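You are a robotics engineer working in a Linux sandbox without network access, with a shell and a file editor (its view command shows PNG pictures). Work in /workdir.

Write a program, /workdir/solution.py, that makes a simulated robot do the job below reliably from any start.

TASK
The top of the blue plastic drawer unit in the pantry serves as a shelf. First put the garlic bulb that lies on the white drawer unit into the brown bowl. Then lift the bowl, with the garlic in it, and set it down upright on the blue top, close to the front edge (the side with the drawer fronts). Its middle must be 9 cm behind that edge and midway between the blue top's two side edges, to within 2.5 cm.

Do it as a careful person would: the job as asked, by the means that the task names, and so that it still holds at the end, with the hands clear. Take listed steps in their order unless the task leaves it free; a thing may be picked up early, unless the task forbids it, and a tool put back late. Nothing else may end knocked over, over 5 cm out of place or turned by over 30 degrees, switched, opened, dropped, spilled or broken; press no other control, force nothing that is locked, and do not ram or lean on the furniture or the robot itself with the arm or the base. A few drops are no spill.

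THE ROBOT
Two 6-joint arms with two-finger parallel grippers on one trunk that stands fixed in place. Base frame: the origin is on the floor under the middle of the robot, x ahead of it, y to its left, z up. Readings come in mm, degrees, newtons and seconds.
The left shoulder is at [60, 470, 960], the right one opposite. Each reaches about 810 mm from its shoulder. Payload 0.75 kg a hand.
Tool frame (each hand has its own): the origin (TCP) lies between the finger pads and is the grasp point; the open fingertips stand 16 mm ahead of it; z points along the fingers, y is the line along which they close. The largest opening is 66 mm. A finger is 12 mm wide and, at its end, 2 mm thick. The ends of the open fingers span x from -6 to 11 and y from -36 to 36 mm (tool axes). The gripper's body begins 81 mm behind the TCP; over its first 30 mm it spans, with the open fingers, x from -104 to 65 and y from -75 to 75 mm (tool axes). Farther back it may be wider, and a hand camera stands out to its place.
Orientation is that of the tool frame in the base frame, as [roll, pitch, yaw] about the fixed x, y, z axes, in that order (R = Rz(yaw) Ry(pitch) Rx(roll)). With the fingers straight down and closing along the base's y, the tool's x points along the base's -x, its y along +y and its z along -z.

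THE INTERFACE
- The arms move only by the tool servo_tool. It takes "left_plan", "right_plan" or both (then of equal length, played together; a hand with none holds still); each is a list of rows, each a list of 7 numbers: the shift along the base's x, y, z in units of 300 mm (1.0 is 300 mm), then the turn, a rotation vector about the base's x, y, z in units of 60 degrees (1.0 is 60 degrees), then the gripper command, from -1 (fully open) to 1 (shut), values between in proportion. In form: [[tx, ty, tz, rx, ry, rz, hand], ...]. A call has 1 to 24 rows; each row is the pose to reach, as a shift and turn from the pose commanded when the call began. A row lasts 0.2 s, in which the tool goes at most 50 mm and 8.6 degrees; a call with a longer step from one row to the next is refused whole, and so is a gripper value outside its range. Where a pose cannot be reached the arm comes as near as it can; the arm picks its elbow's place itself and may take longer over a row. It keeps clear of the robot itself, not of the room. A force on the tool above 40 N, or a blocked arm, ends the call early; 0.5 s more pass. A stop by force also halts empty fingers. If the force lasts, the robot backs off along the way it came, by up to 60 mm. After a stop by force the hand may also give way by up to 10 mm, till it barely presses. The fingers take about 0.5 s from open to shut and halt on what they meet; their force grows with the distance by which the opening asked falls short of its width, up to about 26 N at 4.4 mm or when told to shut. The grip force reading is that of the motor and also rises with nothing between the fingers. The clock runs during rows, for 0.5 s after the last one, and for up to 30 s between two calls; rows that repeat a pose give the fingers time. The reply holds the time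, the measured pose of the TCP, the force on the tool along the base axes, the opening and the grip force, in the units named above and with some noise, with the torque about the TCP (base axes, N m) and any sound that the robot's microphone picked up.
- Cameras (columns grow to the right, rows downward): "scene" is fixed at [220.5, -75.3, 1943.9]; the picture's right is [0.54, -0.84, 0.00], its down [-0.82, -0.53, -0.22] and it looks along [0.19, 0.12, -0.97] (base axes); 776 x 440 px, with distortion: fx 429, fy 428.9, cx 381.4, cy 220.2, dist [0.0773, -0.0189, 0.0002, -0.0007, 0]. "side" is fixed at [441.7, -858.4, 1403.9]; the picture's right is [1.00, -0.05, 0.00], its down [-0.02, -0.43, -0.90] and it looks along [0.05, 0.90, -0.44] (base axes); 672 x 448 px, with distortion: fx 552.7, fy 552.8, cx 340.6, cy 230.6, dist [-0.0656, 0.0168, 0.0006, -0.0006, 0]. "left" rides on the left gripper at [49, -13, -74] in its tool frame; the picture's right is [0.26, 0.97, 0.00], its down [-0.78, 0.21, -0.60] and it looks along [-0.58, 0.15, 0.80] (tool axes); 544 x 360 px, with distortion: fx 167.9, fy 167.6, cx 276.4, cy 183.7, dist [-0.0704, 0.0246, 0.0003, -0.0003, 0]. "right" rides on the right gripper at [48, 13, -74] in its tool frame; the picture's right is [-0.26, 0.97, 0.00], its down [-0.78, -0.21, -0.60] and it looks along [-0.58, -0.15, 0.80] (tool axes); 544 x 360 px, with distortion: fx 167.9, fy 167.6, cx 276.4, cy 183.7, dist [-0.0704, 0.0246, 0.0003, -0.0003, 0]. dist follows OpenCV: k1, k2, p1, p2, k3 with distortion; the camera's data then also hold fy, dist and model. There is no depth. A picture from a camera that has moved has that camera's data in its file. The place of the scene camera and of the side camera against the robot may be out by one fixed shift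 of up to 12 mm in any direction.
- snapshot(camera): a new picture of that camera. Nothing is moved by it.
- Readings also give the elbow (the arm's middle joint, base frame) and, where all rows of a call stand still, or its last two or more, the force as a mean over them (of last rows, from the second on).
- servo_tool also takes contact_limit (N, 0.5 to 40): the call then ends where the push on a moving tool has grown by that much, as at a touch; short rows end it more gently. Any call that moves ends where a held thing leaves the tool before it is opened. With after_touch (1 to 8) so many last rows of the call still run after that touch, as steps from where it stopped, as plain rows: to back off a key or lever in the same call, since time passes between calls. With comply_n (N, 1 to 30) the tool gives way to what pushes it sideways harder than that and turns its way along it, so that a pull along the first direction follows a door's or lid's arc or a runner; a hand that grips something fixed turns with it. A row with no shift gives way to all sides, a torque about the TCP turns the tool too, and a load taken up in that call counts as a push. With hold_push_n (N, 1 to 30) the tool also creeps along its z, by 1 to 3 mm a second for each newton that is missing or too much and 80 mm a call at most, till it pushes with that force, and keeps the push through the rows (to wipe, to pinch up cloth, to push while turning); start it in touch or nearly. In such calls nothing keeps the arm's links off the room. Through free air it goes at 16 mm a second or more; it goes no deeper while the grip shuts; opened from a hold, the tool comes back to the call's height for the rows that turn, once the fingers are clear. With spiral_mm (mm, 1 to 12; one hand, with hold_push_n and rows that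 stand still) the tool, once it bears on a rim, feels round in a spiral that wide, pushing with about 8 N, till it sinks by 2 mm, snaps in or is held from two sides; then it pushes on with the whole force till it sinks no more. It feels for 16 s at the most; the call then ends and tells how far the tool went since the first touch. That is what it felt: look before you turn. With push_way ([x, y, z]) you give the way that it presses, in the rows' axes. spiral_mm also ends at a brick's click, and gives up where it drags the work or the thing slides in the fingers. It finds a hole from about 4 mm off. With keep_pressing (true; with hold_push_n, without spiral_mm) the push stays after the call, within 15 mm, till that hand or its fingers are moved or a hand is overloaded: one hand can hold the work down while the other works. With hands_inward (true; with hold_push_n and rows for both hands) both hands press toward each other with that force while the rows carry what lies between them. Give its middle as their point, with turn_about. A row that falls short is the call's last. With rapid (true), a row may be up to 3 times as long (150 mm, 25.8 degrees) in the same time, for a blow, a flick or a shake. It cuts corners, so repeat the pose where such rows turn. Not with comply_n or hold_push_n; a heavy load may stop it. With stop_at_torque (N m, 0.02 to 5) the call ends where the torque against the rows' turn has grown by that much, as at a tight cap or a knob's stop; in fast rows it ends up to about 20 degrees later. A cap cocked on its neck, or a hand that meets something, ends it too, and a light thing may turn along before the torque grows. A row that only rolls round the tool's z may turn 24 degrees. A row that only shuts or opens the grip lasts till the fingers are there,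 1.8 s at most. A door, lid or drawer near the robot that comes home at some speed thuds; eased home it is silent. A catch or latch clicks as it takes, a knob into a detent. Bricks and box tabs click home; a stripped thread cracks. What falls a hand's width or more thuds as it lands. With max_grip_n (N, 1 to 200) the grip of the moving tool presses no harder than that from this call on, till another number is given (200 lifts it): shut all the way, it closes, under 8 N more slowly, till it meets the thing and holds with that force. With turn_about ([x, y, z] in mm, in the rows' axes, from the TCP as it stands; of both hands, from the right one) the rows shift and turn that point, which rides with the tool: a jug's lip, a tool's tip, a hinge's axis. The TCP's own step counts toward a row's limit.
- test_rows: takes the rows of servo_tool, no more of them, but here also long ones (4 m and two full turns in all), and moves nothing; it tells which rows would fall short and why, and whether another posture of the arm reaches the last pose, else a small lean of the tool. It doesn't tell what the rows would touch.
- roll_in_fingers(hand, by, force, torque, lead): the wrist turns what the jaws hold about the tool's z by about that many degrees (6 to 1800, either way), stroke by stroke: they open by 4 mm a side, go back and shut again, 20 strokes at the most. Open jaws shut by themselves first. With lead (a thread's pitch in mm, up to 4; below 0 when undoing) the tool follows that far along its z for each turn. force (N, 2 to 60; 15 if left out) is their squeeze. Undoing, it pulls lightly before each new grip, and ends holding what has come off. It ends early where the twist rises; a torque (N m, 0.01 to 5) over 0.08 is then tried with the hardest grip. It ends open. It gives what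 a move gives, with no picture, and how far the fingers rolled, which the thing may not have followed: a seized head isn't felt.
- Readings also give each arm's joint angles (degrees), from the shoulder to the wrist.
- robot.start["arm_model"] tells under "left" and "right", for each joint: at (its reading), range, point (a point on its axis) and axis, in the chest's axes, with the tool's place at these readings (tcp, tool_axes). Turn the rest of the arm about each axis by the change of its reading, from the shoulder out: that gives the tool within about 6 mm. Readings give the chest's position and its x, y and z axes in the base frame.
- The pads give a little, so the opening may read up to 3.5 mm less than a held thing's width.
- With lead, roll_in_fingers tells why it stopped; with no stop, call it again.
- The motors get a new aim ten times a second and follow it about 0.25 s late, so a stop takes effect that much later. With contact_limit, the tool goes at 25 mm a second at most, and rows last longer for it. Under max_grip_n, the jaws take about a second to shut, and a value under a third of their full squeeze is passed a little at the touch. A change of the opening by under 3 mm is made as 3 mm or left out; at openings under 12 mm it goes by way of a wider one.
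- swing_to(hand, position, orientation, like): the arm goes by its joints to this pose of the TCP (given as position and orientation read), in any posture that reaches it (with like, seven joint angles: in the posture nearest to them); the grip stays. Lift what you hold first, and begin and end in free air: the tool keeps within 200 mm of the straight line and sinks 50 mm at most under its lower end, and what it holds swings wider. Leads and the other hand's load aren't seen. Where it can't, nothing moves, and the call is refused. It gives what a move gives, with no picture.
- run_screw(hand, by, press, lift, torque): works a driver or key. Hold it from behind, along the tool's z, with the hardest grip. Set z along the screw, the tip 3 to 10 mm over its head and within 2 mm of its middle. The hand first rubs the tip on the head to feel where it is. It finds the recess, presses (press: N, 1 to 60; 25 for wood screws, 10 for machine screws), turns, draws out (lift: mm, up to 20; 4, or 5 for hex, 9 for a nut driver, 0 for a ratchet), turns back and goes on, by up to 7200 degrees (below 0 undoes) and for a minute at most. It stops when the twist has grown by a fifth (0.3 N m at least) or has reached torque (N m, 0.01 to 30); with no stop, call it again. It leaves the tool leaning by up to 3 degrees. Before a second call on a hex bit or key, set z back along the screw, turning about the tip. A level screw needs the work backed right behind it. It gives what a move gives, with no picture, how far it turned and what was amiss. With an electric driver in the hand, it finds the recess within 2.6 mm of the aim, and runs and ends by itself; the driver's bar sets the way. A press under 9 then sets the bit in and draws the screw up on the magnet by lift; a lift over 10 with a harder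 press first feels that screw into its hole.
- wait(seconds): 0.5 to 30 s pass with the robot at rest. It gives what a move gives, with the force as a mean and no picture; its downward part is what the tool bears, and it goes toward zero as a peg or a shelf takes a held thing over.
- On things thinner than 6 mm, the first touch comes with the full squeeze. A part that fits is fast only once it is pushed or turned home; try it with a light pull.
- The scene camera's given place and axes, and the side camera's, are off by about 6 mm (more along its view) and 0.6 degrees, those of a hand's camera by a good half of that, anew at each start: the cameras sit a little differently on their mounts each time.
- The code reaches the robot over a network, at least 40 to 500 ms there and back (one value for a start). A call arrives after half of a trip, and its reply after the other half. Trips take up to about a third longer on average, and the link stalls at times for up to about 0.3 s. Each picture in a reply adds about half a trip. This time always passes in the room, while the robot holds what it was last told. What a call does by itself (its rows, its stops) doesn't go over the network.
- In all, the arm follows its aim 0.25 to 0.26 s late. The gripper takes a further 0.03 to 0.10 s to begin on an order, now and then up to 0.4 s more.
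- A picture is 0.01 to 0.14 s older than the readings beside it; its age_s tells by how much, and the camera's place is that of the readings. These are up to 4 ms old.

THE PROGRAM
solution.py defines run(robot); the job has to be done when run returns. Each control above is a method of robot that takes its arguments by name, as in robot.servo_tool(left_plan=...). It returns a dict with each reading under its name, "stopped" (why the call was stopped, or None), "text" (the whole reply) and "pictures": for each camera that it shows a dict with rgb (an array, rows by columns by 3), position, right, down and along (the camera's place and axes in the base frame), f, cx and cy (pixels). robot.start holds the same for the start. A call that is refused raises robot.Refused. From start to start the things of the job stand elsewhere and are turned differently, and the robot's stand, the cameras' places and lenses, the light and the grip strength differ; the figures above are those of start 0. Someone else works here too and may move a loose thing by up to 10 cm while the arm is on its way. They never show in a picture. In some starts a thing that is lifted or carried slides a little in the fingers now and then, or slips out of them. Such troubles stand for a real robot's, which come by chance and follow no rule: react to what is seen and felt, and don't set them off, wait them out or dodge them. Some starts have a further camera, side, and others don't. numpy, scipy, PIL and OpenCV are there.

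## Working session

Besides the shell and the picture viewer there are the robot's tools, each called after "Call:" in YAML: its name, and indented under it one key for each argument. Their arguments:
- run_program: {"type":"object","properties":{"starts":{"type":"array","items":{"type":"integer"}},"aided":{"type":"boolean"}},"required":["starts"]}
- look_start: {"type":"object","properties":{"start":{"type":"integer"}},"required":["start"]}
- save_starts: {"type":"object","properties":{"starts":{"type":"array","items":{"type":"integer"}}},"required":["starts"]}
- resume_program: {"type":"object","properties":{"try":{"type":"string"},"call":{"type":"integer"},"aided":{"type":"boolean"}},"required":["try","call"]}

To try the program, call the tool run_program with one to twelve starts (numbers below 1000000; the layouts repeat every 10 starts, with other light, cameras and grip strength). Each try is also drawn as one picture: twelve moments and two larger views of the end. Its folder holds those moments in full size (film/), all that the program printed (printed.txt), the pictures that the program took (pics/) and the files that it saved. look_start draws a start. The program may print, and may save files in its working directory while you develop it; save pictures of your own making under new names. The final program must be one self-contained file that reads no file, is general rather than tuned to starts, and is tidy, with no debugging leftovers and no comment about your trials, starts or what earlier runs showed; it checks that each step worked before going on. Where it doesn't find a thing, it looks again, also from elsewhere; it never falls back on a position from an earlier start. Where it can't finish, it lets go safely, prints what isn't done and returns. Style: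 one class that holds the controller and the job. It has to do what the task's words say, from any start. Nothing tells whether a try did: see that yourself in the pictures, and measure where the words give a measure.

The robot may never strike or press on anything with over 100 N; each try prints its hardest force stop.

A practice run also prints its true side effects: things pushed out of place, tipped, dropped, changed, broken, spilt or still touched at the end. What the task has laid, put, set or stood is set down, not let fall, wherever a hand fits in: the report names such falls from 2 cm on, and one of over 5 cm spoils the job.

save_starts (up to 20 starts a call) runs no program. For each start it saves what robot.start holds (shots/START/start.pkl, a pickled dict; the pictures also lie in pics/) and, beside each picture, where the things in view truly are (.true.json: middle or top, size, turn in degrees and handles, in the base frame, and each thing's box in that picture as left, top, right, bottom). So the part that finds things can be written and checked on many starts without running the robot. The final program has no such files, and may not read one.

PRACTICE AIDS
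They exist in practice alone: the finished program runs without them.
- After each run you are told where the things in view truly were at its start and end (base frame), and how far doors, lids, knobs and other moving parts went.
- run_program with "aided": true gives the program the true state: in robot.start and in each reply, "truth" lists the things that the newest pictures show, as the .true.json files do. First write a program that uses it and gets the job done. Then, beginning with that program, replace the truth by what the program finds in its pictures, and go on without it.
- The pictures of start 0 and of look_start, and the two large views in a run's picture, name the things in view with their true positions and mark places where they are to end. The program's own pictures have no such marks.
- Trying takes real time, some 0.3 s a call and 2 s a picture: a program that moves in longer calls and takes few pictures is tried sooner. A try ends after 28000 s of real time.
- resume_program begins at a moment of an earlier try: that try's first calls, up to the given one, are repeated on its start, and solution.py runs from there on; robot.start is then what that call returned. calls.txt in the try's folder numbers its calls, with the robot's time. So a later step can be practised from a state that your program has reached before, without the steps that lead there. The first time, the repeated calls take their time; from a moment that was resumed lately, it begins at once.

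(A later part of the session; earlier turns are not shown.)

```bash
cd /workdir; awk '!/ glide / || /lower/' runs/009_start109/trace.txt | cut -c1-230
```

```text
   5.3 survey:501               move        n1 to[ 260.  400. 1130.] err[-1.2  1.2  6. ] 0.7deg w66.0 
   5.3 survey:502               find_tops   True {'blue': array([ 540. , -125.2,  880. ]), 'white': array([544.4, 294.9, 880. ])} [-3.6  0.6  9.3  0.2 -0.2 -0.1]
   7.4 survey:506               move        n1 to[ 260.  400. 1130.] err[ 0.7  0.5 -3.5] 1.0deg w66.0 
   7.4 survey:507               hand_view   sh[0. 0. 0.] t[0. 0. 0.] (74, 75) m[-2.2  0.  -2.6]/53
  10.1 survey:506               move        n1 to[ 349.9  336.9 1080. ] err[-1.9 -0.6 -4.4] 0.6deg w66.0 
  10.1 survey:507               hand_view   sh[4.1 2.1 0.3] t[2.1 1.6 1.4] (89, 111) m[-1.7  0.4 -2.6]/57
  13.1 locate:515               move        n1 to[ 260.  400. 1130.] err[ 3.2 -0.4  3.5] 1.4deg w66.0 
  13.1 locate:518               find_bowl   776 [435.  162.8 880. ]
  13.1 locate:519               find_garlic 776 [575.1 169.5 880. ] 0.77
  19.3 pick_garlic:605          move        n1 to[ 575.1  224.1 1001.1] err[ -1.2   3.2 -10.4] 1.7deg w66.0 
  19.3 pick_garlic:606          hand_view   sh[-4.3 -2.7 -0.5] t[ 2.1  2.8 -0.2] (121, 153) m[-1.7 -0.6 -2.8]/64
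  19.3 pick_garlic:607          find_bowl   544 [452.6 212.5 880. ]
  19.3 pick_garlic:608          find_garlic 544 [572.8 172.5 880. ] 0.61
  24.5 pick_garlic:605          move        n1 to[ 558.9  177.5 1019.7] err[ 0.6 -4.9 -1.2] 1.8deg w66.0 
  24.5 pick_garlic:606          hand_view   sh[ 1.5 -0.  -0.8] t[2.  1.8 1.5] (70, 69) m[-1.7 -0.6 -2.8]/64
  24.5 pick_garlic:607          find_bowl   544 None
  24.5 pick_garlic:607          find_bowl   776 [462.8 219.6 880. ]
  24.5 pick_garlic:608          find_garlic 544 [580.5 172.5 880. ] 0.65
  28.0 pick_garlic:611          move        n1 to[572.3 175.5 950.2] err[-3.2  4.3 -3.5] 1.3deg w66.0 
  28.0 pick_garlic:612          hand_view   sh[ 1.  -0.7 -0.6] t[2.1 1.7 1.4] (43, 42) m[-1.7 -0.6 -2.8]/64
  28.0 pick_garlic:612          find_garlic 544 [573.2 172.5 880. ] 0.56
  32.3 pick_garlic:613          move        n2 to[573.2 172.5 901. ] err[ 1.9 -0.8 -0.6] 0.7deg w66.0 
  35.0 pick_garlic:614          set_jaws    (0.0, 15.0) w43.4 f13.2 
  40.3 put_garlic_in_bowl:622   move        n3 to[573.5 172.8 973.4] err[ 2.4 -2.3  4.6] 0.7deg w43.4 
  45.2 put_garlic_in_bowl:626   move        n2 to[462.8 219.6 973.4] err[0.7 0.2 5.6] 0.6deg w42.8 
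  45.2 put_garlic_in_bowl:627   hand_view   sh[ 2.3  1.1 -0.9] t[2.2 1.4 1.3] (46, 46) m[-1.7 -0.6 -2.8]/64
  45.2 put_garlic_in_bowl:627   find_bowl   544 [460.6 217.1 880. ]
  47.9 put_garlic_in_bowl:634   move        n1 to[460.6 217.1 934.4] err[-1.4  2.2  1. ] 0.5deg w42.8 
  49.8 put_garlic_in_bowl:635   move        n1 to[460.6 217.1 918.4] err[ 0.  -0.9 -0.8] 0.4deg w42.2 
  51.2 lower:290                glide       err[ 0.1 -0.1  0.5] F[2.4, -1.4, 5.5]
  51.2 lower:290                move        n1 to[460.6 216.2 913.4] err[ 0.1 -0.1  0.5] 0.2deg w42.2 
  52.8 lower:294                glide       err[-0.2  0.   0.8] F[1.2, -1.5, 5.9]
  54.5 lower:294                glide       err[-1.3  0.9 -1.5] F[1.7, -1.0, 5.7]
  56.1 lower:294                glide       err[ 0.2 -0.4  1.8] F[6.1, -4.0, 12.1]
  57.8 lower:294                glide       err[ 1.5 -0.2  4.1] F[6.1, -4.5, 15.9]
  58.8 let_go:313               lower       n6 h-1.2 
  60.5 let_go:316               set_jaws    (np.float64(54.2),) w54.2 f0.1 
  62.8 let_go:319               move        n1 to[451.9 217.  947.1] err[ 4.9 -1.   1.6] 0.5deg w54.2 
  64.4 let_go:320               move        n1 to[449.3 216.9 995. ] err[ 1.3 -1.6  1.6] 0.1deg w54.2 
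  66.0 let_go:322               set_jaws    (66.0,) w66.0 f0.1 
  69.2 locate:515               move        n1 to[ 260.  400. 1130.] err[-2.2  0.2  5.4] 1.2deg w66.0 
  69.2 locate:518               find_bowl   776 [462.3 217.8 880. ]
  69.2 locate:519               find_garlic 776 [451.5 217.1 880. ] 0.95
  71.5 pick_bowl:640            set_jaws    (34.0,) w34.1 f0.0 
  79.3 pick_bowl:644            move        n2 to[383.1 267.5 998. ] err[-2.3  1.8 -2.7] 2.0deg w34.1 
  79.3 pick_bowl:645            hand_view   sh[ 1.1  1.7 -3.1] t[1.6 2.2 0.4] (122, 120) m[-1.7 -0.6 -2.8]/64
  79.3 pick_bowl:645            find_bowl   544 [462.6 218.6 880. ]
  81.7 pick_bowl:649            move        n1 to[396.5 259.8 964.5] err[ 0.4 -0.7 -0.9] 0.6deg w34.1 
  81.7 pick_bowl:650            hand_view   sh[ 0.6  2.4 -3.1] t[1.4 2.1 0.3] (116, 117) m[-1.7 -0.6 -2.8]/64
  81.7 pick_bowl:650            find_bowl   544 [461.9 219.3 880. ]
  84.6 pick_bowl:651            move        n1 to[413.  249.8 921. ] err[-1.   0.3  1.9] 0.5deg w34.1 
  86.2 pick_bowl:652            set_jaws    (0.0, 200.0) w1.9 f33.1 
  88.5 move_bowl:658            move        n1 to[413.  249.8 942.9] err[ 1.   1.3 -1.4] 0.2deg w1.9 
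  98.5 move_bowl:660            move        n4 to[404.2 -75.4 942.9] err[-0.8  0.6 -3.5] 0.3deg w1.9 
  98.5 move_bowl:663            find_bowl   776 [ 441.5 -119.1  880. ]
 101.0 move_bowl:666            move        n1 to[396.9 -79.8 942.9] err[ 0.2  0.3 -0.7] 0.5deg w1.9 
 101.0 move_bowl:663            find_bowl   776 [ 435.9 -124.1  880. ]
 103.2 lower:290                glide       err[-0.3 -0.2 -1.4] F[10.4, -16.9, 10.3]
 103.2 lower:290                move        n1 to[397.1 -79.5 931.9] err[-0.3 -0.2 -1.4] 0.2deg w1.9 
 104.9 lower:294                glide       err[ 0.2 -0.5  3.9] F[10.6, -16.3, 12.6]
 106.5 lower:294                glide       err[0.  0.  3.8] F[10.2, -15.9, 13.1]
 107.6 let_go:313               lower       n4 h7.3 
 109.2 let_go:316               set_jaws    (np.float64(34.0),) w33.8 f0.0 
 111.5 let_go:319               move        n1 to[385.6 -61.  969.1] err[ 2.9 -5.1  0.5] 0.1deg w33.8 
 113.0 let_go:320               move        n1 to[382.3 -55.8 995. ] err[ 0.6 -1.1  1.3] 0.3deg w33.8 
 114.6 let_go:322               set_jaws    (66.0,) w66.0 f0.0 
 123.1 locate:515               move        n2 to[ 260.  400. 1130.] err[-0.4 -0.8  4.2] 0.8deg w66.0 
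 123.1 locate:518               find_bowl   776 [ 434.5 -125.2  880. ]
 123.1 locate:519               find_garlic 776 [ 429.8 -152.4  880. ] 0.92
```

Call:
run_program:
  starts: [104,108,110,111,112,113,114,115,116,117,118,119]

```text
start 104: the program ran to its end; ended at 105 s after 58 calls; force stops 0; side effects: none; picture: runs/010_start104/film.png
truly, at the start (base frame, mm): garlic bulb middle [585.0, 205.0, 898.0], turned -135.0 degrees; dessert bowl middle [423.0, 259.0, 907.0], turned 71.0 degrees; party drawers top top [495.0, -120.0, 880.0], turned -90.0 degrees; top drawer tower drawer middle [487.0, 300.0, 729.0], slid to -0.0 (shut 0.0, open 304.0); milk powder tin middle [417.0, 224.0, 725.0], turned 106.0 degrees; top party drawers party drawer middle [487.0, -120.0, 729.0], slid to 0.0 (shut 0.0, open 304.0)
truly, at the end (base frame, mm): garlic bulb middle [386.0, -116.0, 902.0], turned -158.0 degrees; dessert bowl middle [389.0, -123.0, 907.0], turned 43.0 degrees; party drawers top top [495.0, -120.0, 880.0], turned -90.0 degrees
truly, parts that move: top drawer tower drawer slides from 0 (shut) to 304 (open) mm: -0 at the start, -0 to -0 on the way, -0 at the end; top party drawers party drawer slides from 0 (shut) to 304 (open) mm: 0 at the start, 0 to 0 on the way, 0 at the end; second drawer tower drawer slides from 0 (shut) to 304 (open) mm: 0 at the start, 0 to 0 on the way, 0 at the end; second party drawers party drawer slides from 0 (shut) to 304 (open) mm: 0 at the start, 0 to 0 on the way, 0 at the end
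Done: the bowl stands 2 mm from its place, with the garlic in it.

start 108: the program ran to its end; ended at 104 s after 62 calls; force stops 0; side effects: none; picture: runs/010_start108/film.png
truly, at the start (base frame, mm): garlic bulb middle [660.0, 191.0, 898.0], turned -159.0 degrees; dessert bowl middle [403.0, 265.0, 907.0], turned -109.0 degrees; party drawers top top [495.0, -70.0, 880.0], turned -90.0 degrees; top drawer tower drawer middle [487.0, 350.0, 729.0], slid to -0.0 (shut 0.0, open 304.0); milk powder tin middle [417.0, 274.0, 725.0], turned 106.0 degrees; top party drawers party drawer middle [487.0, -70.0, 729.0], slid to 0.0 (shut 0.0, open 304.0)
truly, at the end (base frame, mm): garlic bulb middle [376.0, -65.0, 902.0], turned 174.0 degrees; dessert bowl middle [390.0, -71.0, 907.0], turned -135.0 degrees; party drawers top top [495.0, -70.0, 880.0], turned -90.0 degrees; pantry window lever middle [650.0, -635.0, 1327.0], turned to 25.0 degrees (shut 0.0, open 60.0)
truly, parts that move: top drawer tower drawer slides from 0 (shut) to 304 (open) mm: -0 at the start, -0 to -0 on the way, -0 at the end; top party drawers party drawer slides from 0 (shut) to 304 (open) mm: 0 at the start, 0 to 0 on the way, 0 at the end; pantry window lever turns from 0 (shut) to 60 (open) degrees: 25 at the start, 25 to 25 on the way, 25 at the end; second drawer tower drawer slides from 0 (shut) to 304 (open) mm: 0 at the start, 0 to 0 on the way, 0 at the end; second party drawers party drawer slides from 0 (shut) to 304 (open) mm: 0 at the start, 0 to 0 on the way, 0 at the end
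Done: the bowl stands 2 mm from its place, with the garlic in it.

start 110: the program ran to its end; ended at 91 s after 58 calls; force stops 0; side effects: none; picture: runs/010_start110/film.png
truly, at the start (base frame, mm): garlic bulb middle [602.0, 263.0, 898.0], turned 59.0 degrees; dessert bowl middle [436.0, 281.0, 907.0], turned 178.0 degrees; party drawers top top [495.0, -120.0, 880.0], turned -90.0 degrees; top party drawers party drawer middle [487.0, -120.0, 729.0], slid to 0.0 (shut 0.0, open 304.0); milk powder tin middle [417.0, 224.0, 725.0], turned 106.0 degrees
truly, at the end (base frame, mm): garlic bulb middle [379.0, -118.0, 902.0], turned -6.0 degrees; dessert bowl middle [386.0, -120.0, 907.0], turned 137.0 degrees; party drawers top top [495.0, -120.0, 880.0], turned -90.0 degrees
truly, parts that move: top party drawers party drawer slides from 0 (shut) to 304 (open) mm: 0 at the start, 0 to 0 on the way, 0 at the end; top drawer tower drawer slides from 0 (shut) to 304 (open) mm: -0 at the start, -0 to -0 on the way, -0 at the end; second drawer tower drawer slides from 0 (shut) to 304 (open) mm: 0 at the start, 0 to 0 on the way, 0 at the end; second party drawers party drawer slides from 0 (shut) to 304 (open) mm: 0 at the start, 0 to 0 on the way, 0 at the end
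Done: the bowl stands 3 mm from its place, with the garlic in it.

start 111: the program ran to its end; ended at 102 s after 64 calls; force stops 0; side effects: none; picture: runs/010_start111/film.png
truly, at the start (base frame, mm): garlic bulb middle [672.0, 250.0, 898.0], turned 56.0 degrees; dessert bowl middle [504.0, 188.0, 907.0], turned 23.0 degrees; party drawers top top [545.0, -120.0, 880.0], turned -90.0 degrees; top party drawers party drawer middle [537.0, -120.0, 729.0], slid to 0.0 (shut 0.0, open 304.0)
truly, at the end (base frame, mm): garlic bulb middle [422.0, -113.0, 902.0], turned 75.0 degrees; dessert bowl middle [436.0, -120.0, 907.0], turned -11.0 degrees; party drawers top top [545.0, -120.0, 880.0], turned -90.0 degrees
truly, parts that move: top party drawers party drawer slides from 0 (shut) to 304 (open) mm: 0 at the start, 0 to 0 on the way, 0 at the end; top drawer tower drawer slides from 0 (shut) to 304 (open) mm: -0 at the start, -0 to -0 on the way, -0 at the end; second drawer tower drawer slides from 0 (shut) to 304 (open) mm: 0 at the start, 0 to 0 on the way, 0 at the end; second party drawers party drawer slides from 0 (shut) to 304 (open) mm: 0 at the start, 0 to 0 on the way, 0 at the end
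Done: the bowl stands 3 mm from its place, with the garlic in it.

start 112: the program ran to its end; ended at 102 s after 61 calls; force stops 0; side effects: none; picture: runs/010_start112/film.png
truly, at the start (base frame, mm): garlic bulb middle [521.0, 219.0, 898.0], turned -132.0 degrees; dessert bowl middle [405.0, 261.0, 907.0], turned -89.0 degrees; party drawers top top [495.0, -120.0, 880.0], turned -90.0 degrees; milk powder tin middle [417.0, 224.0, 725.0], turned 106.0 degrees; top drawer tower drawer middle [487.0, 300.0, 729.0], slid to -0.0 (shut 0.0, open 304.0); top party drawers party drawer middle [487.0, -120.0, 729.0], slid to 0.0 (shut 0.0, open 304.0); milk powder tin middle [566.0, 375.0, 725.0], turned 94.0 degrees; milk powder tin middle [567.0, 226.0, 725.0], turned 172.0 degrees
truly, at the end (base frame, mm): garlic bulb middle [401.0, -117.0, 902.0], turned -127.0 degrees; dessert bowl middle [387.0, -120.0, 907.0], turned -106.0 degrees; party drawers top top [495.0, -120.0, 880.0], turned -90.0 degrees
truly, parts that move: top drawer tower drawer slides from 0 (shut) to 304 (open) mm: -0 at the start, -0 to -0 on the way, -0 at the end; top party drawers party drawer slides from 0 (shut) to 304 (open) mm: 0 at the start, 0 to 0 on the way, 0 at the end; second drawer tower drawer slides from 0 (shut) to 304 (open) mm: 0 at the start, 0 to 0 on the way, 0 at the end; second party drawers party drawer slides from 0 (shut) to 304 (open) mm: 0 at the start, 0 to 0 on the way, 0 at the end
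Done: the bowl stands 2 mm from its place, with the garlic in it.

start 113: the program ran to its end; ended at 103 s after 60 calls; force stops 0; side effects: none; picture: runs/010_start113/film.png
truly, at the start (base frame, mm): garlic bulb middle [647.0, 134.0, 898.0], turned -55.0 degrees; dessert bowl middle [416.0, 210.0, 907.0], turned 11.0 degrees; party drawers top top [495.0, -120.0, 880.0], turned -90.0 degrees; milk powder tin middle [417.0, 224.0, 725.0], turned 106.0 degrees; top drawer tower drawer middle [487.0, 300.0, 729.0], slid to -0.0 (shut 0.0, open 304.0); top party drawers party drawer middle [487.0, -120.0, 729.0], slid to 0.0 (shut 0.0, open 304.0); milk powder tin middle [567.0, 226.0, 725.0], turned 172.0 degrees
truly, at the end (base frame, mm): garlic bulb middle [372.0, -133.0, 904.0], turned -70.0 degrees; dessert bowl middle [391.0, -124.0, 907.0], turned -15.0 degrees; party drawers top top [495.0, -120.0, 880.0], turned -90.0 degrees
truly, parts that move: top drawer tower drawer slides from 0 (shut) to 304 (open) mm: -0 at the start, -0 to -0 on the way, -0 at the end; top party drawers party drawer slides from 0 (shut) to 304 (open) mm: 0 at the start, 0 to 0 on the way, 0 at the end; second drawer tower drawer slides from 0 (shut) to 304 (open) mm: 0 at the start, 0 to 0 on the way, 0 at the end; second party drawers party drawer slides from 0 (shut) to 304 (open) mm: 0 at the start, 0 to 0 on the way, 0 at the end
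Done: the bowl stands 5 mm from its place, with the garlic in it.

start 114: the program ran to its end; ended at 117 s after 59 calls; force stops 0; side effects: none; picture: runs/010_start114/film.png
truly, at the start (base frame, mm): garlic bulb middle [585.0, 205.0, 898.0], turned -135.0 degrees; dessert bowl middle [423.0, 259.0, 907.0], turned 71.0 degrees; party drawers top top [495.0, -120.0, 880.0], turned -90.0 degrees; milk powder tin middle [417.0, 224.0, 725.0], turned 106.0 degrees; top drawer tower drawer middle [487.0, 300.0, 729.0], slid to -0.0 (shut 0.0, open 304.0)
truly, at the end (base frame, mm): garlic bulb middle [384.0, -115.0, 902.0], turned -165.0 degrees; dessert bowl middle [390.0, -119.0, 907.0], turned 44.0 degrees; party drawers top top [495.0, -120.0, 880.0], turned -90.0 degrees
truly, parts that move: top drawer tower drawer slides from 0 (shut) to 304 (open) mm: -0 at the start, -0 to -0 on the way, -0 at the end; top party drawers party drawer slides from 0 (shut) to 304 (open) mm: 0 at the start, 0 to 0 on the way, 0 at the end; second drawer tower drawer slides from 0 (shut) to 304 (open) mm: 0 at the start, 0 to 0 on the way, 0 at the end; second party drawers party drawer slides from 0 (shut) to 304 (open) mm: 0 at the start, 0 to 0 on the way, 0 at the end
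Done: the bowl stands 1 mm from its place, with the garlic in it.

start 115: the program ran to its end; ended at 96 s after 63 calls; force stops 0; side effects: none; picture: runs/010_start115/film.png
truly, at the start (base frame, mm): garlic bulb middle [591.0, 320.0, 898.0], turned 90.0 degrees; dessert bowl middle [441.0, 311.0, 907.0], turned 161.0 degrees; party drawers top top [495.0, -70.0, 880.0], turned -90.0 degrees
truly, at the end (base frame, mm): garlic bulb middle [384.0, -65.0, 902.0], turned 32.0 degrees; dessert bowl middle [387.0, -69.0, 907.0], turned 135.0 degrees; party drawers top top [495.0, -70.0, 880.0], turned -90.0 degrees
truly, parts that move: top drawer tower drawer slides from 0 (shut) to 304 (open) mm: -0 at the start, -0 to -0 on the way, -0 at the end; second drawer tower drawer slides from 0 (shut) to 304 (open) mm: 0 at the start, 0 to 0 on the way, 0 at the end; top party drawers party drawer slides from 0 (shut) to 304 (open) mm: 0 at the start, 0 to 0 on the way, 0 at the end; second party drawers party drawer slides from 0 (shut) to 304 (open) mm: 0 at the start, 0 to 0 on the way, 0 at the end
Done: the bowl stands 1 mm from its place, with the garlic in it.

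start 116: the program ran to its end; ended at 103 s after 61 calls; force stops 0; side effects: none; picture: runs/010_start116/film.png
truly, at the start (base frame, mm): garlic bulb middle [700.0, 313.0, 898.0], turned -114.0 degrees; dessert bowl middle [452.0, 290.0, 907.0], turned 22.0 degrees; party drawers top top [545.0, -70.0, 880.0], turned -90.0 degrees; milk powder tin middle [467.0, 274.0, 725.0], turned 106.0 degrees; top drawer tower drawer middle [537.0, 350.0, 729.0], slid to -0.0 (shut 0.0, open 304.0); top party drawers party drawer middle [537.0, -70.0, 729.0], slid to 0.0 (shut 0.0, open 304.0)
truly, at the end (base frame, mm): garlic bulb middle [425.0, -59.0, 904.0], turned -145.0 degrees; dessert bowl middle [441.0, -72.0, 907.0], turned -9.0 degrees; party drawers top top [545.0, -70.0, 880.0], turned -90.0 degrees
truly, parts that move: top drawer tower drawer slides from 0 (shut) to 304 (open) mm: -0 at the start, -0 to -0 on the way, -0 at the end; top party drawers party drawer slides from 0 (shut) to 304 (open) mm: 0 at the start, 0 to 0 on the way, 0 at the end; second drawer tower drawer slides from 0 (shut) to 304 (open) mm: 0 at the start, 0 to 0 on the way, 0 at the end; second party drawers party drawer slides from 0 (shut) to 304 (open) mm: 0 at the start, 0 to 0 on the way, 0 at the end
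Done: the bowl stands 3 mm from its place, with the garlic in it.

start 117: the program ran to its end; ended at 92 s after 58 calls; force stops 0; side effects: none; picture: runs/010_start117/film.png
truly, at the start (base frame, mm): garlic bulb middle [604.0, 133.0, 898.0], turned 150.0 degrees; dessert bowl middle [427.0, 249.0, 907.0], turned 88.0 degrees; party drawers top top [495.0, -120.0, 880.0], turned -90.0 degrees; top party drawers party drawer middle [487.0, -120.0, 729.0], slid to 0.0 (shut 0.0, open 304.0)
truly, at the end (base frame, mm): garlic bulb middle [380.0, -115.0, 902.0], turned 154.0 degrees; dessert bowl middle [388.0, -119.0, 907.0], turned 61.0 degrees; party drawers top top [495.0, -120.0, 880.0], turned -90.0 degrees
truly, parts that move: top party drawers party drawer slides from 0 (shut) to 304 (open) mm: 0 at the start, 0 to 0 on the way, 0 at the end; top drawer tower drawer slides from 0 (shut) to 304 (open) mm: -0 at the start, -0 to -0 on the way, -0 at the end; second drawer tower drawer slides from 0 (shut) to 304 (open) mm: 0 at the start, 0 to 0 on the way, 0 at the end; second party drawers party drawer slides from 0 (shut) to 304 (open) mm: 0 at the start, 0 to 0 on the way, 0 at the end
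Done: the bowl stands 2 mm from its place, with the garlic in it.

start 118: the program ran to its end; ended at 92 s after 61 calls; force stops 0; side effects: none; picture: runs/010_start118/film.png
truly, at the start (base frame, mm): garlic bulb middle [660.0, 191.0, 898.0], turned -159.0 degrees; dessert bowl middle [403.0, 265.0, 907.0], turned -109.0 degrees; party drawers top top [495.0, -70.0, 880.0], turned -90.0 degrees; milk powder tin middle [417.0, 274.0, 725.0], turned 106.0 degrees; top drawer tower drawer middle [487.0, 350.0, 729.0], slid to -0.0 (shut 0.0, open 304.0); milk powder tin middle [567.0, 276.0, 725.0], turned 172.0 degrees
truly, at the end (base frame, mm): garlic bulb middle [379.0, -67.0, 902.0], turned 175.0 degrees; dessert bowl middle [389.0, -72.0, 907.0], turned -135.0 degrees; party drawers top top [495.0, -70.0, 880.0], turned -90.0 degrees
truly, parts that move: top drawer tower drawer slides from 0 (shut) to 304 (open) mm: -0 at the start, -0 to -0 on the way, -0 at the end; top party drawers party drawer slides from 0 (shut) to 304 (open) mm: 0 at the start, 0 to 0 on the way, 0 at the end; second drawer tower drawer slides from 0 (shut) to 304 (open) mm: 0 at the start, 0 to 0 on the way, 0 at the end; second party drawers party drawer slides from 0 (shut) to 304 (open) mm: 0 at the start, 0 to 0 on the way, 0 at the end
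Done: the bowl stands 2 mm from its place, with the garlic in it.

start 119: the program ran to its end; ended at 127 s after 65 calls; force stops 0; side effects: none; picture: runs/010_start119/film.png
truly, at the start (base frame, mm): garlic bulb middle [573.0, 178.0, 898.0], turned 127.0 degrees; dessert bowl middle [436.0, 165.0, 907.0], turned -22.0 degrees; party drawers top top [545.0, -120.0, 880.0], turned -90.0 degrees; top drawer tower drawer middle [537.0, 300.0, 729.0], slid to -0.0 (shut 0.0, open 304.0); milk powder tin middle [467.0, 224.0, 725.0], turned 106.0 degrees; milk powder tin middle [616.0, 375.0, 725.0], turned 94.0 degrees; top party drawers party drawer middle [537.0, -120.0, 729.0], slid to 0.0 (shut 0.0, open 304.0)
truly, at the end (base frame, mm): garlic bulb middle [434.0, -114.0, 902.0], turned -167.0 degrees; dessert bowl middle [438.0, -117.0, 907.0], turned -42.0 degrees; party drawers top top [545.0, -120.0, 880.0], turned -90.0 degrees
truly, parts that move: top drawer tower drawer slides from 0 (shut) to 304 (open) mm: -0 at the start, -0 to -0 on the way, -0 at the end; top party drawers party drawer slides from 0 (shut) to 304 (open) mm: 0 at the start, 0 to 0 on the way, 0 at the end; second drawer tower drawer slides from 0 (shut) to 304 (open) mm: 0 at the start, 0 to 0 on the way, 0 at the end; second party drawers party drawer slides from 0 (shut) to 304 (open) mm: 0 at the start, 0 to 0 on the way, 0 at the end
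Done: the bowl stands 3 mm from its place, with the garlic in it.
```

```bash
cd /workdir; for d in runs/009_* runs/010_*; do echo -n "$(basename $d) lower: "; grep -E 'let_go:[0-9]+ +lower' $d/trace.txt | awk '{printf "%s %s | ", $4, $5}'; echo -n " grips: "; grep -E 'set_jaws +\(0' $d/trace.txt | awk '{printf "%s ", $6}'; echo -n " minw:"; grep -E 'move_bowl.* move ' $d/trace.txt | awk '{print $NF}' | sort | head -1 | tr '\n' ' '; echo -n " garlic scores: "; grep find_garlic $d/trace.txt | awk '{printf "%s ", $NF}'; echo -n " None:"; grep -c None $d/trace.txt; done
```

```text
009_start100 lower: n5 h1.4 | n6 h-1.8 |  grips: w45.1 w3.0  minw:w3.0  garlic scores: 0.66 0.82 0.81 0.95 0.99  None:1
009_start101 lower: n7 h-4.8 | n4 h2.3 |  grips: w43.2 w3.2  minw:w3.2  garlic scores: 0.77 0.78 0.72 0.92 0.87  None:1
009_start102 lower: n6 h-1.7 | n5 h-1.2 |  grips: w42.4 w2.0  minw:w2.0  garlic scores: 0.60 0.69 0.65 0.98 0.98  None:0
009_start103 lower: n6 h-1.7 | n5 h1.5 |  grips: w44.1 w2.0  minw:w2.0  garlic scores: 0.81 0.78 0.83 0.81 0.99  None:1
009_start105 lower: n6 h-1.1 | n7 h-2.6 |  grips: w43.0 w3.1  minw:w3.1  garlic scores: 0.70 0.88 0.87 0.98 0.99  None:1
009_start106 lower: n4 h10.1 | n5 h3.7 |  grips: w43.8 w1.8  minw:w1.8  garlic scores: 0.55 0.71 0.63 0.89 0.95  None:1
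009_start107 lower: n5 h3.0 | n5 h5.1 |  grips: w45.8 w3.2  minw:w2.9  garlic scores: 0.71 0.64 0.77 0.92 0.91  None:1
009_start109 lower: n6 h-1.2 | n4 h7.3 |  grips: w43.4 w1.9  minw:w1.9  garlic scores: 0.77 0.61 0.65 0.56 0.95 0.92  None:1
010_start104 lower: n5 h1.7 | n5 h1.9 |  grips: w46.1 w1.8  minw:w1.8  garlic scores: 0.67 0.75 0.70 0.98 0.98  None:1
010_start108 lower: n5 h2.5 | n7 h-2.0 |  grips: w43.6 w1.7  minw:w1.7  garlic scores: 0.65 0.77 0.74 0.94 0.92  None:1
010_start110 lower: n5 h2.8 | n6 h-2.8 |  grips: w45.2 w3.1  minw:w2.6  garlic scores: 0.83 0.75 0.82 0.89 0.97  None:1
010_start111 lower: n7 h-5.0 | n5 h1.9 |  grips: w42.3 w1.9  minw:w1.9  garlic scores: 0.75 0.73 0.76 0.74 0.96 0.95  None:1
010_start112 lower: n6 h-2.4 | n6 h-1.6 |  grips: w42.9 w2.4  minw:w2.2  garlic scores: 0.75 0.68 0.67 0.88 0.91  None:0
010_start113 lower: n6 h-0.9 | n4 h10.8 |  grips: w44.5 w1.9  minw:w1.9  garlic scores: 0.76 0.86 0.82 0.91 0.96  None:1
010_start114 lower: n6 h-0.3 | n5 h0.5 |  grips: w44.8 w1.7  minw:w1.7  garlic scores: 0.67 0.69 0.68 0.87 0.94  None:1
010_start115 lower: n6 h-0.3 | n7 h-1.9 |  grips: w43.0 w2.1  minw:w2.1  garlic scores: 0.69 0.87 0.87 0.97 0.99  None:1
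010_start116 lower: n4 h10.0 | n5 h2.1 |  grips: w43.8 w1.8  minw:w1.8  garlic scores: 0.75 0.73 0.72 0.91 0.88  None:1
010_start117 lower: n5 h3.6 | n6 h0.3 |  grips: w45.4 w3.5  minw:w3.5  garlic scores: 0.74 0.70 0.79 0.88 0.90  None:1
010_start118 lower: n4 h8.3 | n5 h1.1 |  grips: w44.1 w2.0  minw:w2.0  garlic scores: 0.69 0.72 0.73 0.81 0.91  None:1
010_start119 lower: n6 h-0.2 | n6 h0.9 |  grips: w44.3 w1.8  minw:w1.8  garlic scores: 0.74 0.68 0.73 0.86 0.85  None:3
```

```bash
cd /workdir; for d in runs/009_* runs/010_*; do echo -n "$(basename $d) "; grep hand_view $d/trace.txt | sed -E 's/.*\(([0-9]+), ([0-9]+)\) m.*\/([0-9]+)/\1\/\2/' | tr '\n' ' '; grep hand_view $d/trace.txt | tail -1 | sed -E 's/.*\) m/m/'; done; for d in runs/009_* runs/010_*; do echo -n "$(basename $d) "; grep find_bowl $d/trace.txt | head -3 | awk '{printf "%s %s %s %s| ", $4,$5,$6,$7}'; echo; done
```

```text
009_start100 103/101 56/54 21/23 43/43 128/124 105/117 m[-1.4 -0.5  3.2]/60
009_start101 81/81 56/57 21/33 15/38 114/127 104/121 m[-5.4  0.4  1.1]/62
009_start102 122/124 61/61 42/41 47/50 119/115 107/105 m[ 2.8 -0.2 -5.1]/63
009_start103 123/125 86/93 67/82 53/52 124/135 112/126 m[ 3.7 -0.6 -2.4]/64
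009_start105 121/121 60/59 41/40 55/51 141/137 123/129 m[5.8 0.8 3.1]/61
009_start106 104/124 51/68 33/51 45/47 135/134 122/121 m[ 1.5  4.7 -0.8]/64
009_start107 123/125 63/70 50/61 49/48 128/123 112/113 m[ 1.9  1.5 -5. ]/64
009_start109 74/75 89/111 121/153 70/69 43/42 46/46 122/120 116/117 m[-1.7 -0.6 -2.8]/64
010_start104 123/124 55/55 35/35 47/47 124/120 106/103 m[-0.2  0.5 -2.8]/64
010_start108 120/121 69/79 59/73 42/43 119/118 110/113 m[-1.6  1.6 -4.6]/64
010_start110 123/124 61/60 23/25 40/48 132/133 121/120 m[-0.3  2.5  6.3]/64
010_start111 102/102 42/82 50/75 28/41 24/34 33/40 108/122 92/109 m[ 0.9  0.4 -2.9]/63
010_start112 101/103 55/55 33/33 42/44 128/120 112/108 m[-2.  -0.3  1.1]/63
010_start113 100/101 68/75 46/62 47/46 118/126 102/114 m[-2.9  1.3  3. ]/60
010_start114 121/124 58/57 39/39 51/50 138/136 121/122 m[ 1.6 -0.2 -2.2]/61
010_start115 126/127 55/55 34/37 48/47 127/133 112/119 m[2.  1.5 0.6]/62
010_start116 108/132 51/68 35/52 56/54 144/149 131/136 m[2.2 0.1 2.6]/64
010_start117 100/101 63/68 48/55 37/35 116/116 96/107 m[-5.7 -0.8 -0.8]/61
010_start118 117/128 50/74 40/61 37/39 115/121 101/108 m[-4.1  2.7  6.7]/64
010_start119 75/76 118/142 73/87 28/40 108/129 93/120 m[-5.3 -1.1  3. ]/64
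009_start100 776 [437. 294.6 880.| 544 None  | 776 [436.6 294. 880.| 
009_start101 776 [510.8 180.6 880.| 544 None  | 776 [510.6 180.5 880.| 
009_start102 776 [393.1 254.8 880.| 544 [393.1 255. 880.| 544 [389.7 256.5 880.| 
009_start103 776 [419.2 218.1 880.| 544 None  | 776 [418.9 217.3 880.| 
009_start105 776 [449.7 318.3 880.| 544 None  | 776 [449.9 318.1 880.| 
009_start106 776 [447.7 299.9 880.| 544 None  | 776 [447.8 299.9 880.| 
009_start107 776 [438. 255.8 880.| 544 None  | 776 [437.8 255.9 880.| 
009_start109 776 [435. 162.8 880.| 544 [452.6 212.5 880.| 544 None  | 
010_start104 776 [427.3 236.8 880.| 544 None  | 776 [426.8 236.3 880.| 
010_start108 776 [396.5 263. 880.| 544 None  | 776 [396.2 262.3 880.| 
010_start110 776 [437.1 280.1 880.| 544 None  | 776 [436.3 280.3 880.| 
010_start111 776 [507.2 198.6 880.| 544 None  | 776 [554.2 226.8 880.| 
010_start112 776 [406.6 270.7 880.| 544 [408.2 269.7 880.| 544 [404.9 271.1 880.| 
010_start113 776 [408.1 208.8 880.| 544 None  | 776 [407.8 209.1 880.| 
010_start114 776 [421.4 268.4 880.| 544 None  | 776 [420.7 268.7 880.| 
010_start115 776 [447. 296.6 880.| 544 None  | 776 [446.9 296.5 880.| 
010_start116 776 [446.3 290.2 880.| 544 None  | 776 [446. 289.3 880.| 
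010_start117 776 [430.1 248.6 880.| 544 None  | 776 [431. 247.5 880.| 
010_start118 776 [398.8 251. 880.| 544 None  | 776 [398.8 250.9 880.| 
010_start119 776 [437.8 163.3 880.| 544 None  | 776 [437.6 163.3 880.| 
```

```bash
cd /workdir; awk '!/ glide / || /lower/' runs/010_start119/trace.txt | cut -c1-170 | head -34; echo; awk '!/ glide / || /lower/' runs/010_start113/trace.txt | cut -c1-170 | tail -26
```

```text
   5.5 survey:501               move        n1 to[ 260.  400. 1130.] err[ 0.  -0.4  3.7] 0.6deg w65.9 
   5.5 survey:502               find_tops   True {'blue': array([ 546. , -123.5,  880. ]), 'white': array([546. , 297.3, 880. ])} [-1.5 -1.3  6.   0.1 -0.1 -0.2]
   7.8 survey:506               move        n1 to[ 260.  400. 1130.] err[ 0.9  0.7 -2.1] 0.8deg w65.9 
   7.8 survey:507               hand_view   sh[ 6.1  3.2 -1.4] t[2.5 2.  2. ] (75, 76) m[-4.9  0.7  3.5]/49
  10.2 locate:515               move        n1 to[ 260.  400. 1130.] err[-2.4  1.   2.5] 0.8deg w65.9 
  10.2 locate:518               find_bowl   776 [437.8 163.3 880. ]
  10.2 locate:519               find_garlic 776 [578.7 172.2 880. ] 0.74
  16.4 pick_garlic:605          move        n1 to[ 578.7  226.8 1001.1] err[  1.5   0.8 -14. ] 1.7deg w65.9 
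  16.4 pick_garlic:606          hand_view   sh[-2.1 -1.2 -1.3] t[2.2 2.5 0.4] (118, 142) m[-5.3 -1.1  3. ]/64
  16.4 pick_garlic:607          find_bowl   544 None
  16.4 pick_garlic:607          find_bowl   776 [437.6 163.3 880. ]
  16.4 pick_garlic:608          find_garlic 544 [572.4 175.2 880. ] 0.68
  20.2 pick_garlic:611          move        n1 to[572.4 207.3 939.3] err[-3.6 -0.1 -6.2] 1.0deg w65.9 
  20.2 pick_garlic:612          hand_view   sh[-3.8 -0.8 -2.1] t[1.9 2.5 0.2] (73, 87) m[-5.3 -1.1  3. ]/64
  20.2 pick_garlic:612          find_garlic 544 [572.4 177.5 880. ] 0.73
  25.0 pick_garlic:613          move        n2 to[572.4 177.5 901. ] err[-0.6 -0.4 -0.4] 0.4deg w65.9 
  27.4 pick_garlic:614          set_jaws    (0.0, 15.0) w44.3 f13.4 
  31.4 put_garlic_in_bowl:622   move        n2 to[572.2 186.9 973.6] err[ 0.1 -0.2 -0.5] 0.3deg w44.3 
  40.9 put_garlic_in_bowl:626   move        n4 to[437.6 163.3 973.6] err[-1.   0.9  1.9] 0.5deg w44.3 
  40.9 put_garlic_in_bowl:627   hand_view   sh[-0.9  4.2 -0.1] t[2.6 0.9 0.5] (28, 40) m[-5.3 -1.1  3. ]/64
  40.9 put_garlic_in_bowl:627   find_bowl   544 None
  40.9 put_garlic_in_bowl:627   find_bowl   776 [438.2 162.4 880. ]
  44.6 put_garlic_in_bowl:634   move        n1 to[438.2 162.4 934.6] err[-2.1  2.9 -0.4] 0.7deg w44.3 
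  46.5 put_garlic_in_bowl:635   move        n1 to[438.2 162.4 918.6] err[0.3 0.5 0.6] 0.2deg w44.3 
  48.1 lower:290                glide       err[-0.3 -0.2 -0.8] F[2.0, -1.8, 5.3]
  48.1 lower:290                move        n1 to[438.5 163.  913.6] err[-0.3 -0.2 -0.8] 0.1deg w44.3 
  49.9 lower:294                glide       err[0.3 0.4 0. ] F[0.4, -2.0, 5.3]
  51.6 lower:294                glide       err[-0.3  0.3  0.8] F[1.9, -2.0, 8.3]
  53.4 lower:294                glide       err[ 1.4 -0.3  3.4] F[4.6, -3.5, 11.4]
  55.2 lower:294                glide       err[ 0.9 -0.2  3.3] F[5.1, -4.6, 16.3]
  56.4 let_go:313               lower       n6 h-0.2 
  57.9 let_go:316               set_jaws    (np.float64(55.6),) w55.4 f0.0 
  60.3 let_go:319               move        n1 to[430.3 165.3 947.3] err[ 2.5 -5.2  1.5] 0.6deg w55.8 
  62.0 let_go:320               move        n1 to[427.7 165.3 995. ] err[ 1.  -0.1  0.4] 0.4deg w55.8 

  54.0 locate:518               find_bowl   776 [409.4 207.7 880. ]
  54.0 locate:519               find_garlic 776 [401.8 208.  880. ] 0.91
  55.8 pick_bowl:640            set_jaws    (34.0,) w33.9 f0.0 
  63.2 pick_bowl:644            move        n2 to[334.6 263.9 998. ] err[-1.4  1.5 -1.6] 1.4deg w33.9 
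  63.2 pick_bowl:645            hand_view   sh[-6.5  1.6 -1.3] t[1.  1.2 1.1] (118, 126) m[-2.9  1.3  3. ]/60
  63.2 pick_bowl:645            find_bowl   544 [408.  209.2 880. ]
  65.2 pick_bowl:649            move        n1 to[345.6 255.9 964.5] err[-1.1 -0.8  0.1] 0.5deg w33.9 
  65.2 pick_bowl:650            hand_view   sh[-6.5  2.2 -1. ] t[0.8 1.2 0.9] (102, 114) m[-2.9  1.3  3. ]/60
  65.2 pick_bowl:650            find_bowl   544 [408.1 210.  880. ]
  67.7 pick_bowl:651            move        n1 to[361.9 244.5 921. ] err[-1.8  1.6 -1.3] 0.3deg w33.9 
  69.2 pick_bowl:652            set_jaws    (0.0, 200.0) w1.9 f28.5 
  71.0 move_bowl:658            move        n1 to[361.9 244.5 939.7] err[ 2.  -1.4  0.9] 0.4deg w1.9 
  80.5 move_bowl:660            move        n4 to[353.5 -71.4 939.7] err[ 0.4  0.4 -3. ] 0.5deg w1.9 
  80.5 move_bowl:663            find_bowl   776 [ 383.8 -122.4  880. ]
  82.4 lower:290                glide       err[-0.4 -1.3  2.2] F[11.3, -18.2, 11.7]
  82.4 lower:290                move        n1 to[353.9 -71.  928.7] err[-0.4 -1.3  2.2] 0.4deg w1.9 
  83.8 lower:294                glide       err[ 0.5 -0.5  3.6] F[10.7, -18.5, 13.9]
  85.3 lower:294                glide       err[ 0.1 -0.2  4.1] F[10.1, -16.5, 16.5]
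  86.2 let_go:313               lower       n4 h10.8 
  88.5 let_go:316               set_jaws    (np.float64(34.0),) w33.9 f0.1 
  90.8 let_go:319               move        n1 to[344.2 -55.2 971.6] err[ 0.2 -1.2 -5. ] 0.6deg w33.9 
  92.1 let_go:320               move        n1 to[341.1 -49.5 995. ] err[ 0.2 -1.5 -0.1] 0.2deg w33.9 
  93.5 let_go:322               set_jaws    (66.0,) w65.9 f0.0 
 102.2 locate:515               move        n2 to[ 260.  400. 1130.] err[-1.5  2.1  5.8] 0.8deg w65.9 
 102.2 locate:518               find_bowl   776 [ 383.4 -126.1  880. ]
 102.2 locate:519               find_garlic 776 [ 358.4 -137.   880. ] 0.96
```

Call:
run_program:
  starts: [113,116,118]
  aided: true

```text
start 113: the program ran to its end; ended at 102 s after 60 calls; force stops 0; side effects: none; picture: runs/011_start113/film.png
truly, at the start (base frame, mm): garlic bulb middle [647.0, 134.0, 898.0], turned -55.0 degrees; dessert bowl middle [416.0, 210.0, 907.0], turned 11.0 degrees; party drawers top top [495.0, -120.0, 880.0], turned -90.0 degrees; milk powder tin middle [417.0, 224.0, 725.0], turned 106.0 degrees; top drawer tower drawer middle [487.0, 300.0, 729.0], slid to -0.0 (shut 0.0, open 304.0); top party drawers party drawer middle [487.0, -120.0, 729.0], slid to 0.0 (shut 0.0, open 304.0); milk powder tin middle [567.0, 226.0, 725.0], turned 172.0 degrees
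truly, at the end (base frame, mm): garlic bulb middle [380.0, -131.0, 904.0], turned -80.0 degrees; dessert bowl middle [392.0, -124.0, 907.0], turned -15.0 degrees; party drawers top top [495.0, -120.0, 880.0], turned -90.0 degrees
truly, parts that move: top drawer tower drawer slides from 0 (shut) to 304 (open) mm: -0 at the start, -0 to -0 on the way, -0 at the end; top party drawers party drawer slides from 0 (shut) to 304 (open) mm: 0 at the start, 0 to 0 on the way, 0 at the end; second drawer tower drawer slides from 0 (shut) to 304 (open) mm: 0 at the start, 0 to 0 on the way, 0 at the end; second party drawers party drawer slides from 0 (shut) to 304 (open) mm: 0 at the start, 0 to 0 on the way, 0 at the end
Done: the bowl stands 5 mm from its place, with the garlic in it.

start 116: the program ran to its end; ended at 103 s after 61 calls; force stops 0; side effects: none; picture: runs/011_start116/film.png
truly, at the start (base frame, mm): garlic bulb middle [700.0, 313.0, 898.0], turned -114.0 degrees; dessert bowl middle [452.0, 290.0, 907.0], turned 22.0 degrees; party drawers top top [545.0, -70.0, 880.0], turned -90.0 degrees; milk powder tin middle [467.0, 274.0, 725.0], turned 106.0 degrees; top drawer tower drawer middle [537.0, 350.0, 729.0], slid to -0.0 (shut 0.0, open 304.0); top party drawers party drawer middle [537.0, -70.0, 729.0], slid to 0.0 (shut 0.0, open 304.0)
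truly, at the end (base frame, mm): garlic bulb middle [424.0, -60.0, 904.0], turned -139.0 degrees; dessert bowl middle [442.0, -71.0, 907.0], turned -9.0 degrees; party drawers top top [545.0, -70.0, 880.0], turned -90.0 degrees
truly, parts that move: top drawer tower drawer slides from 0 (shut) to 304 (open) mm: -0 at the start, -0 to -0 on the way, -0 at the end; top party drawers party drawer slides from 0 (shut) to 304 (open) mm: 0 at the start, 0 to 0 on the way, 0 at the end; second drawer tower drawer slides from 0 (shut) to 304 (open) mm: 0 at the start, 0 to 0 on the way, 0 at the end; second party drawers party drawer slides from 0 (shut) to 304 (open) mm: 0 at the start, 0 to 0 on the way, 0 at the end
Done: the bowl stands 3 mm from its place, with the garlic in it.

start 118: the program ran to its end; ended at 92 s after 60 calls; force stops 0; side effects: none; picture: runs/011_start118/film.png
truly, at the start (base frame, mm): garlic bulb middle [660.0, 191.0, 898.0], turned -159.0 degrees; dessert bowl middle [403.0, 265.0, 907.0], turned -109.0 degrees; party drawers top top [495.0, -70.0, 880.0], turned -90.0 degrees; milk powder tin middle [417.0, 274.0, 725.0], turned 106.0 degrees; top drawer tower drawer middle [487.0, 350.0, 729.0], slid to -0.0 (shut 0.0, open 304.0); milk powder tin middle [567.0, 276.0, 725.0], turned 172.0 degrees
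truly, at the end (base frame, mm): garlic bulb middle [368.0, -70.0, 904.0], turned 169.0 degrees; dessert bowl middle [388.0, -71.0, 907.0], turned -135.0 degrees; party drawers top top [495.0, -70.0, 880.0], turned -90.0 degrees
truly, parts that move: top drawer tower drawer slides from 0 (shut) to 304 (open) mm: -0 at the start, -0 to -0 on the way, -0 at the end; top party drawers party drawer slides from 0 (shut) to 304 (open) mm: 0 at the start, 0 to 0 on the way, 0 at the end; second drawer tower drawer slides from 0 (shut) to 304 (open) mm: 0 at the start, 0 to 0 on the way, 0 at the end; second party drawers party drawer slides from 0 (shut) to 304 (open) mm: 0 at the start, 0 to 0 on the way, 0 at the end
Done: the bowl stands 3 mm from its place, with the garlic in it.
```

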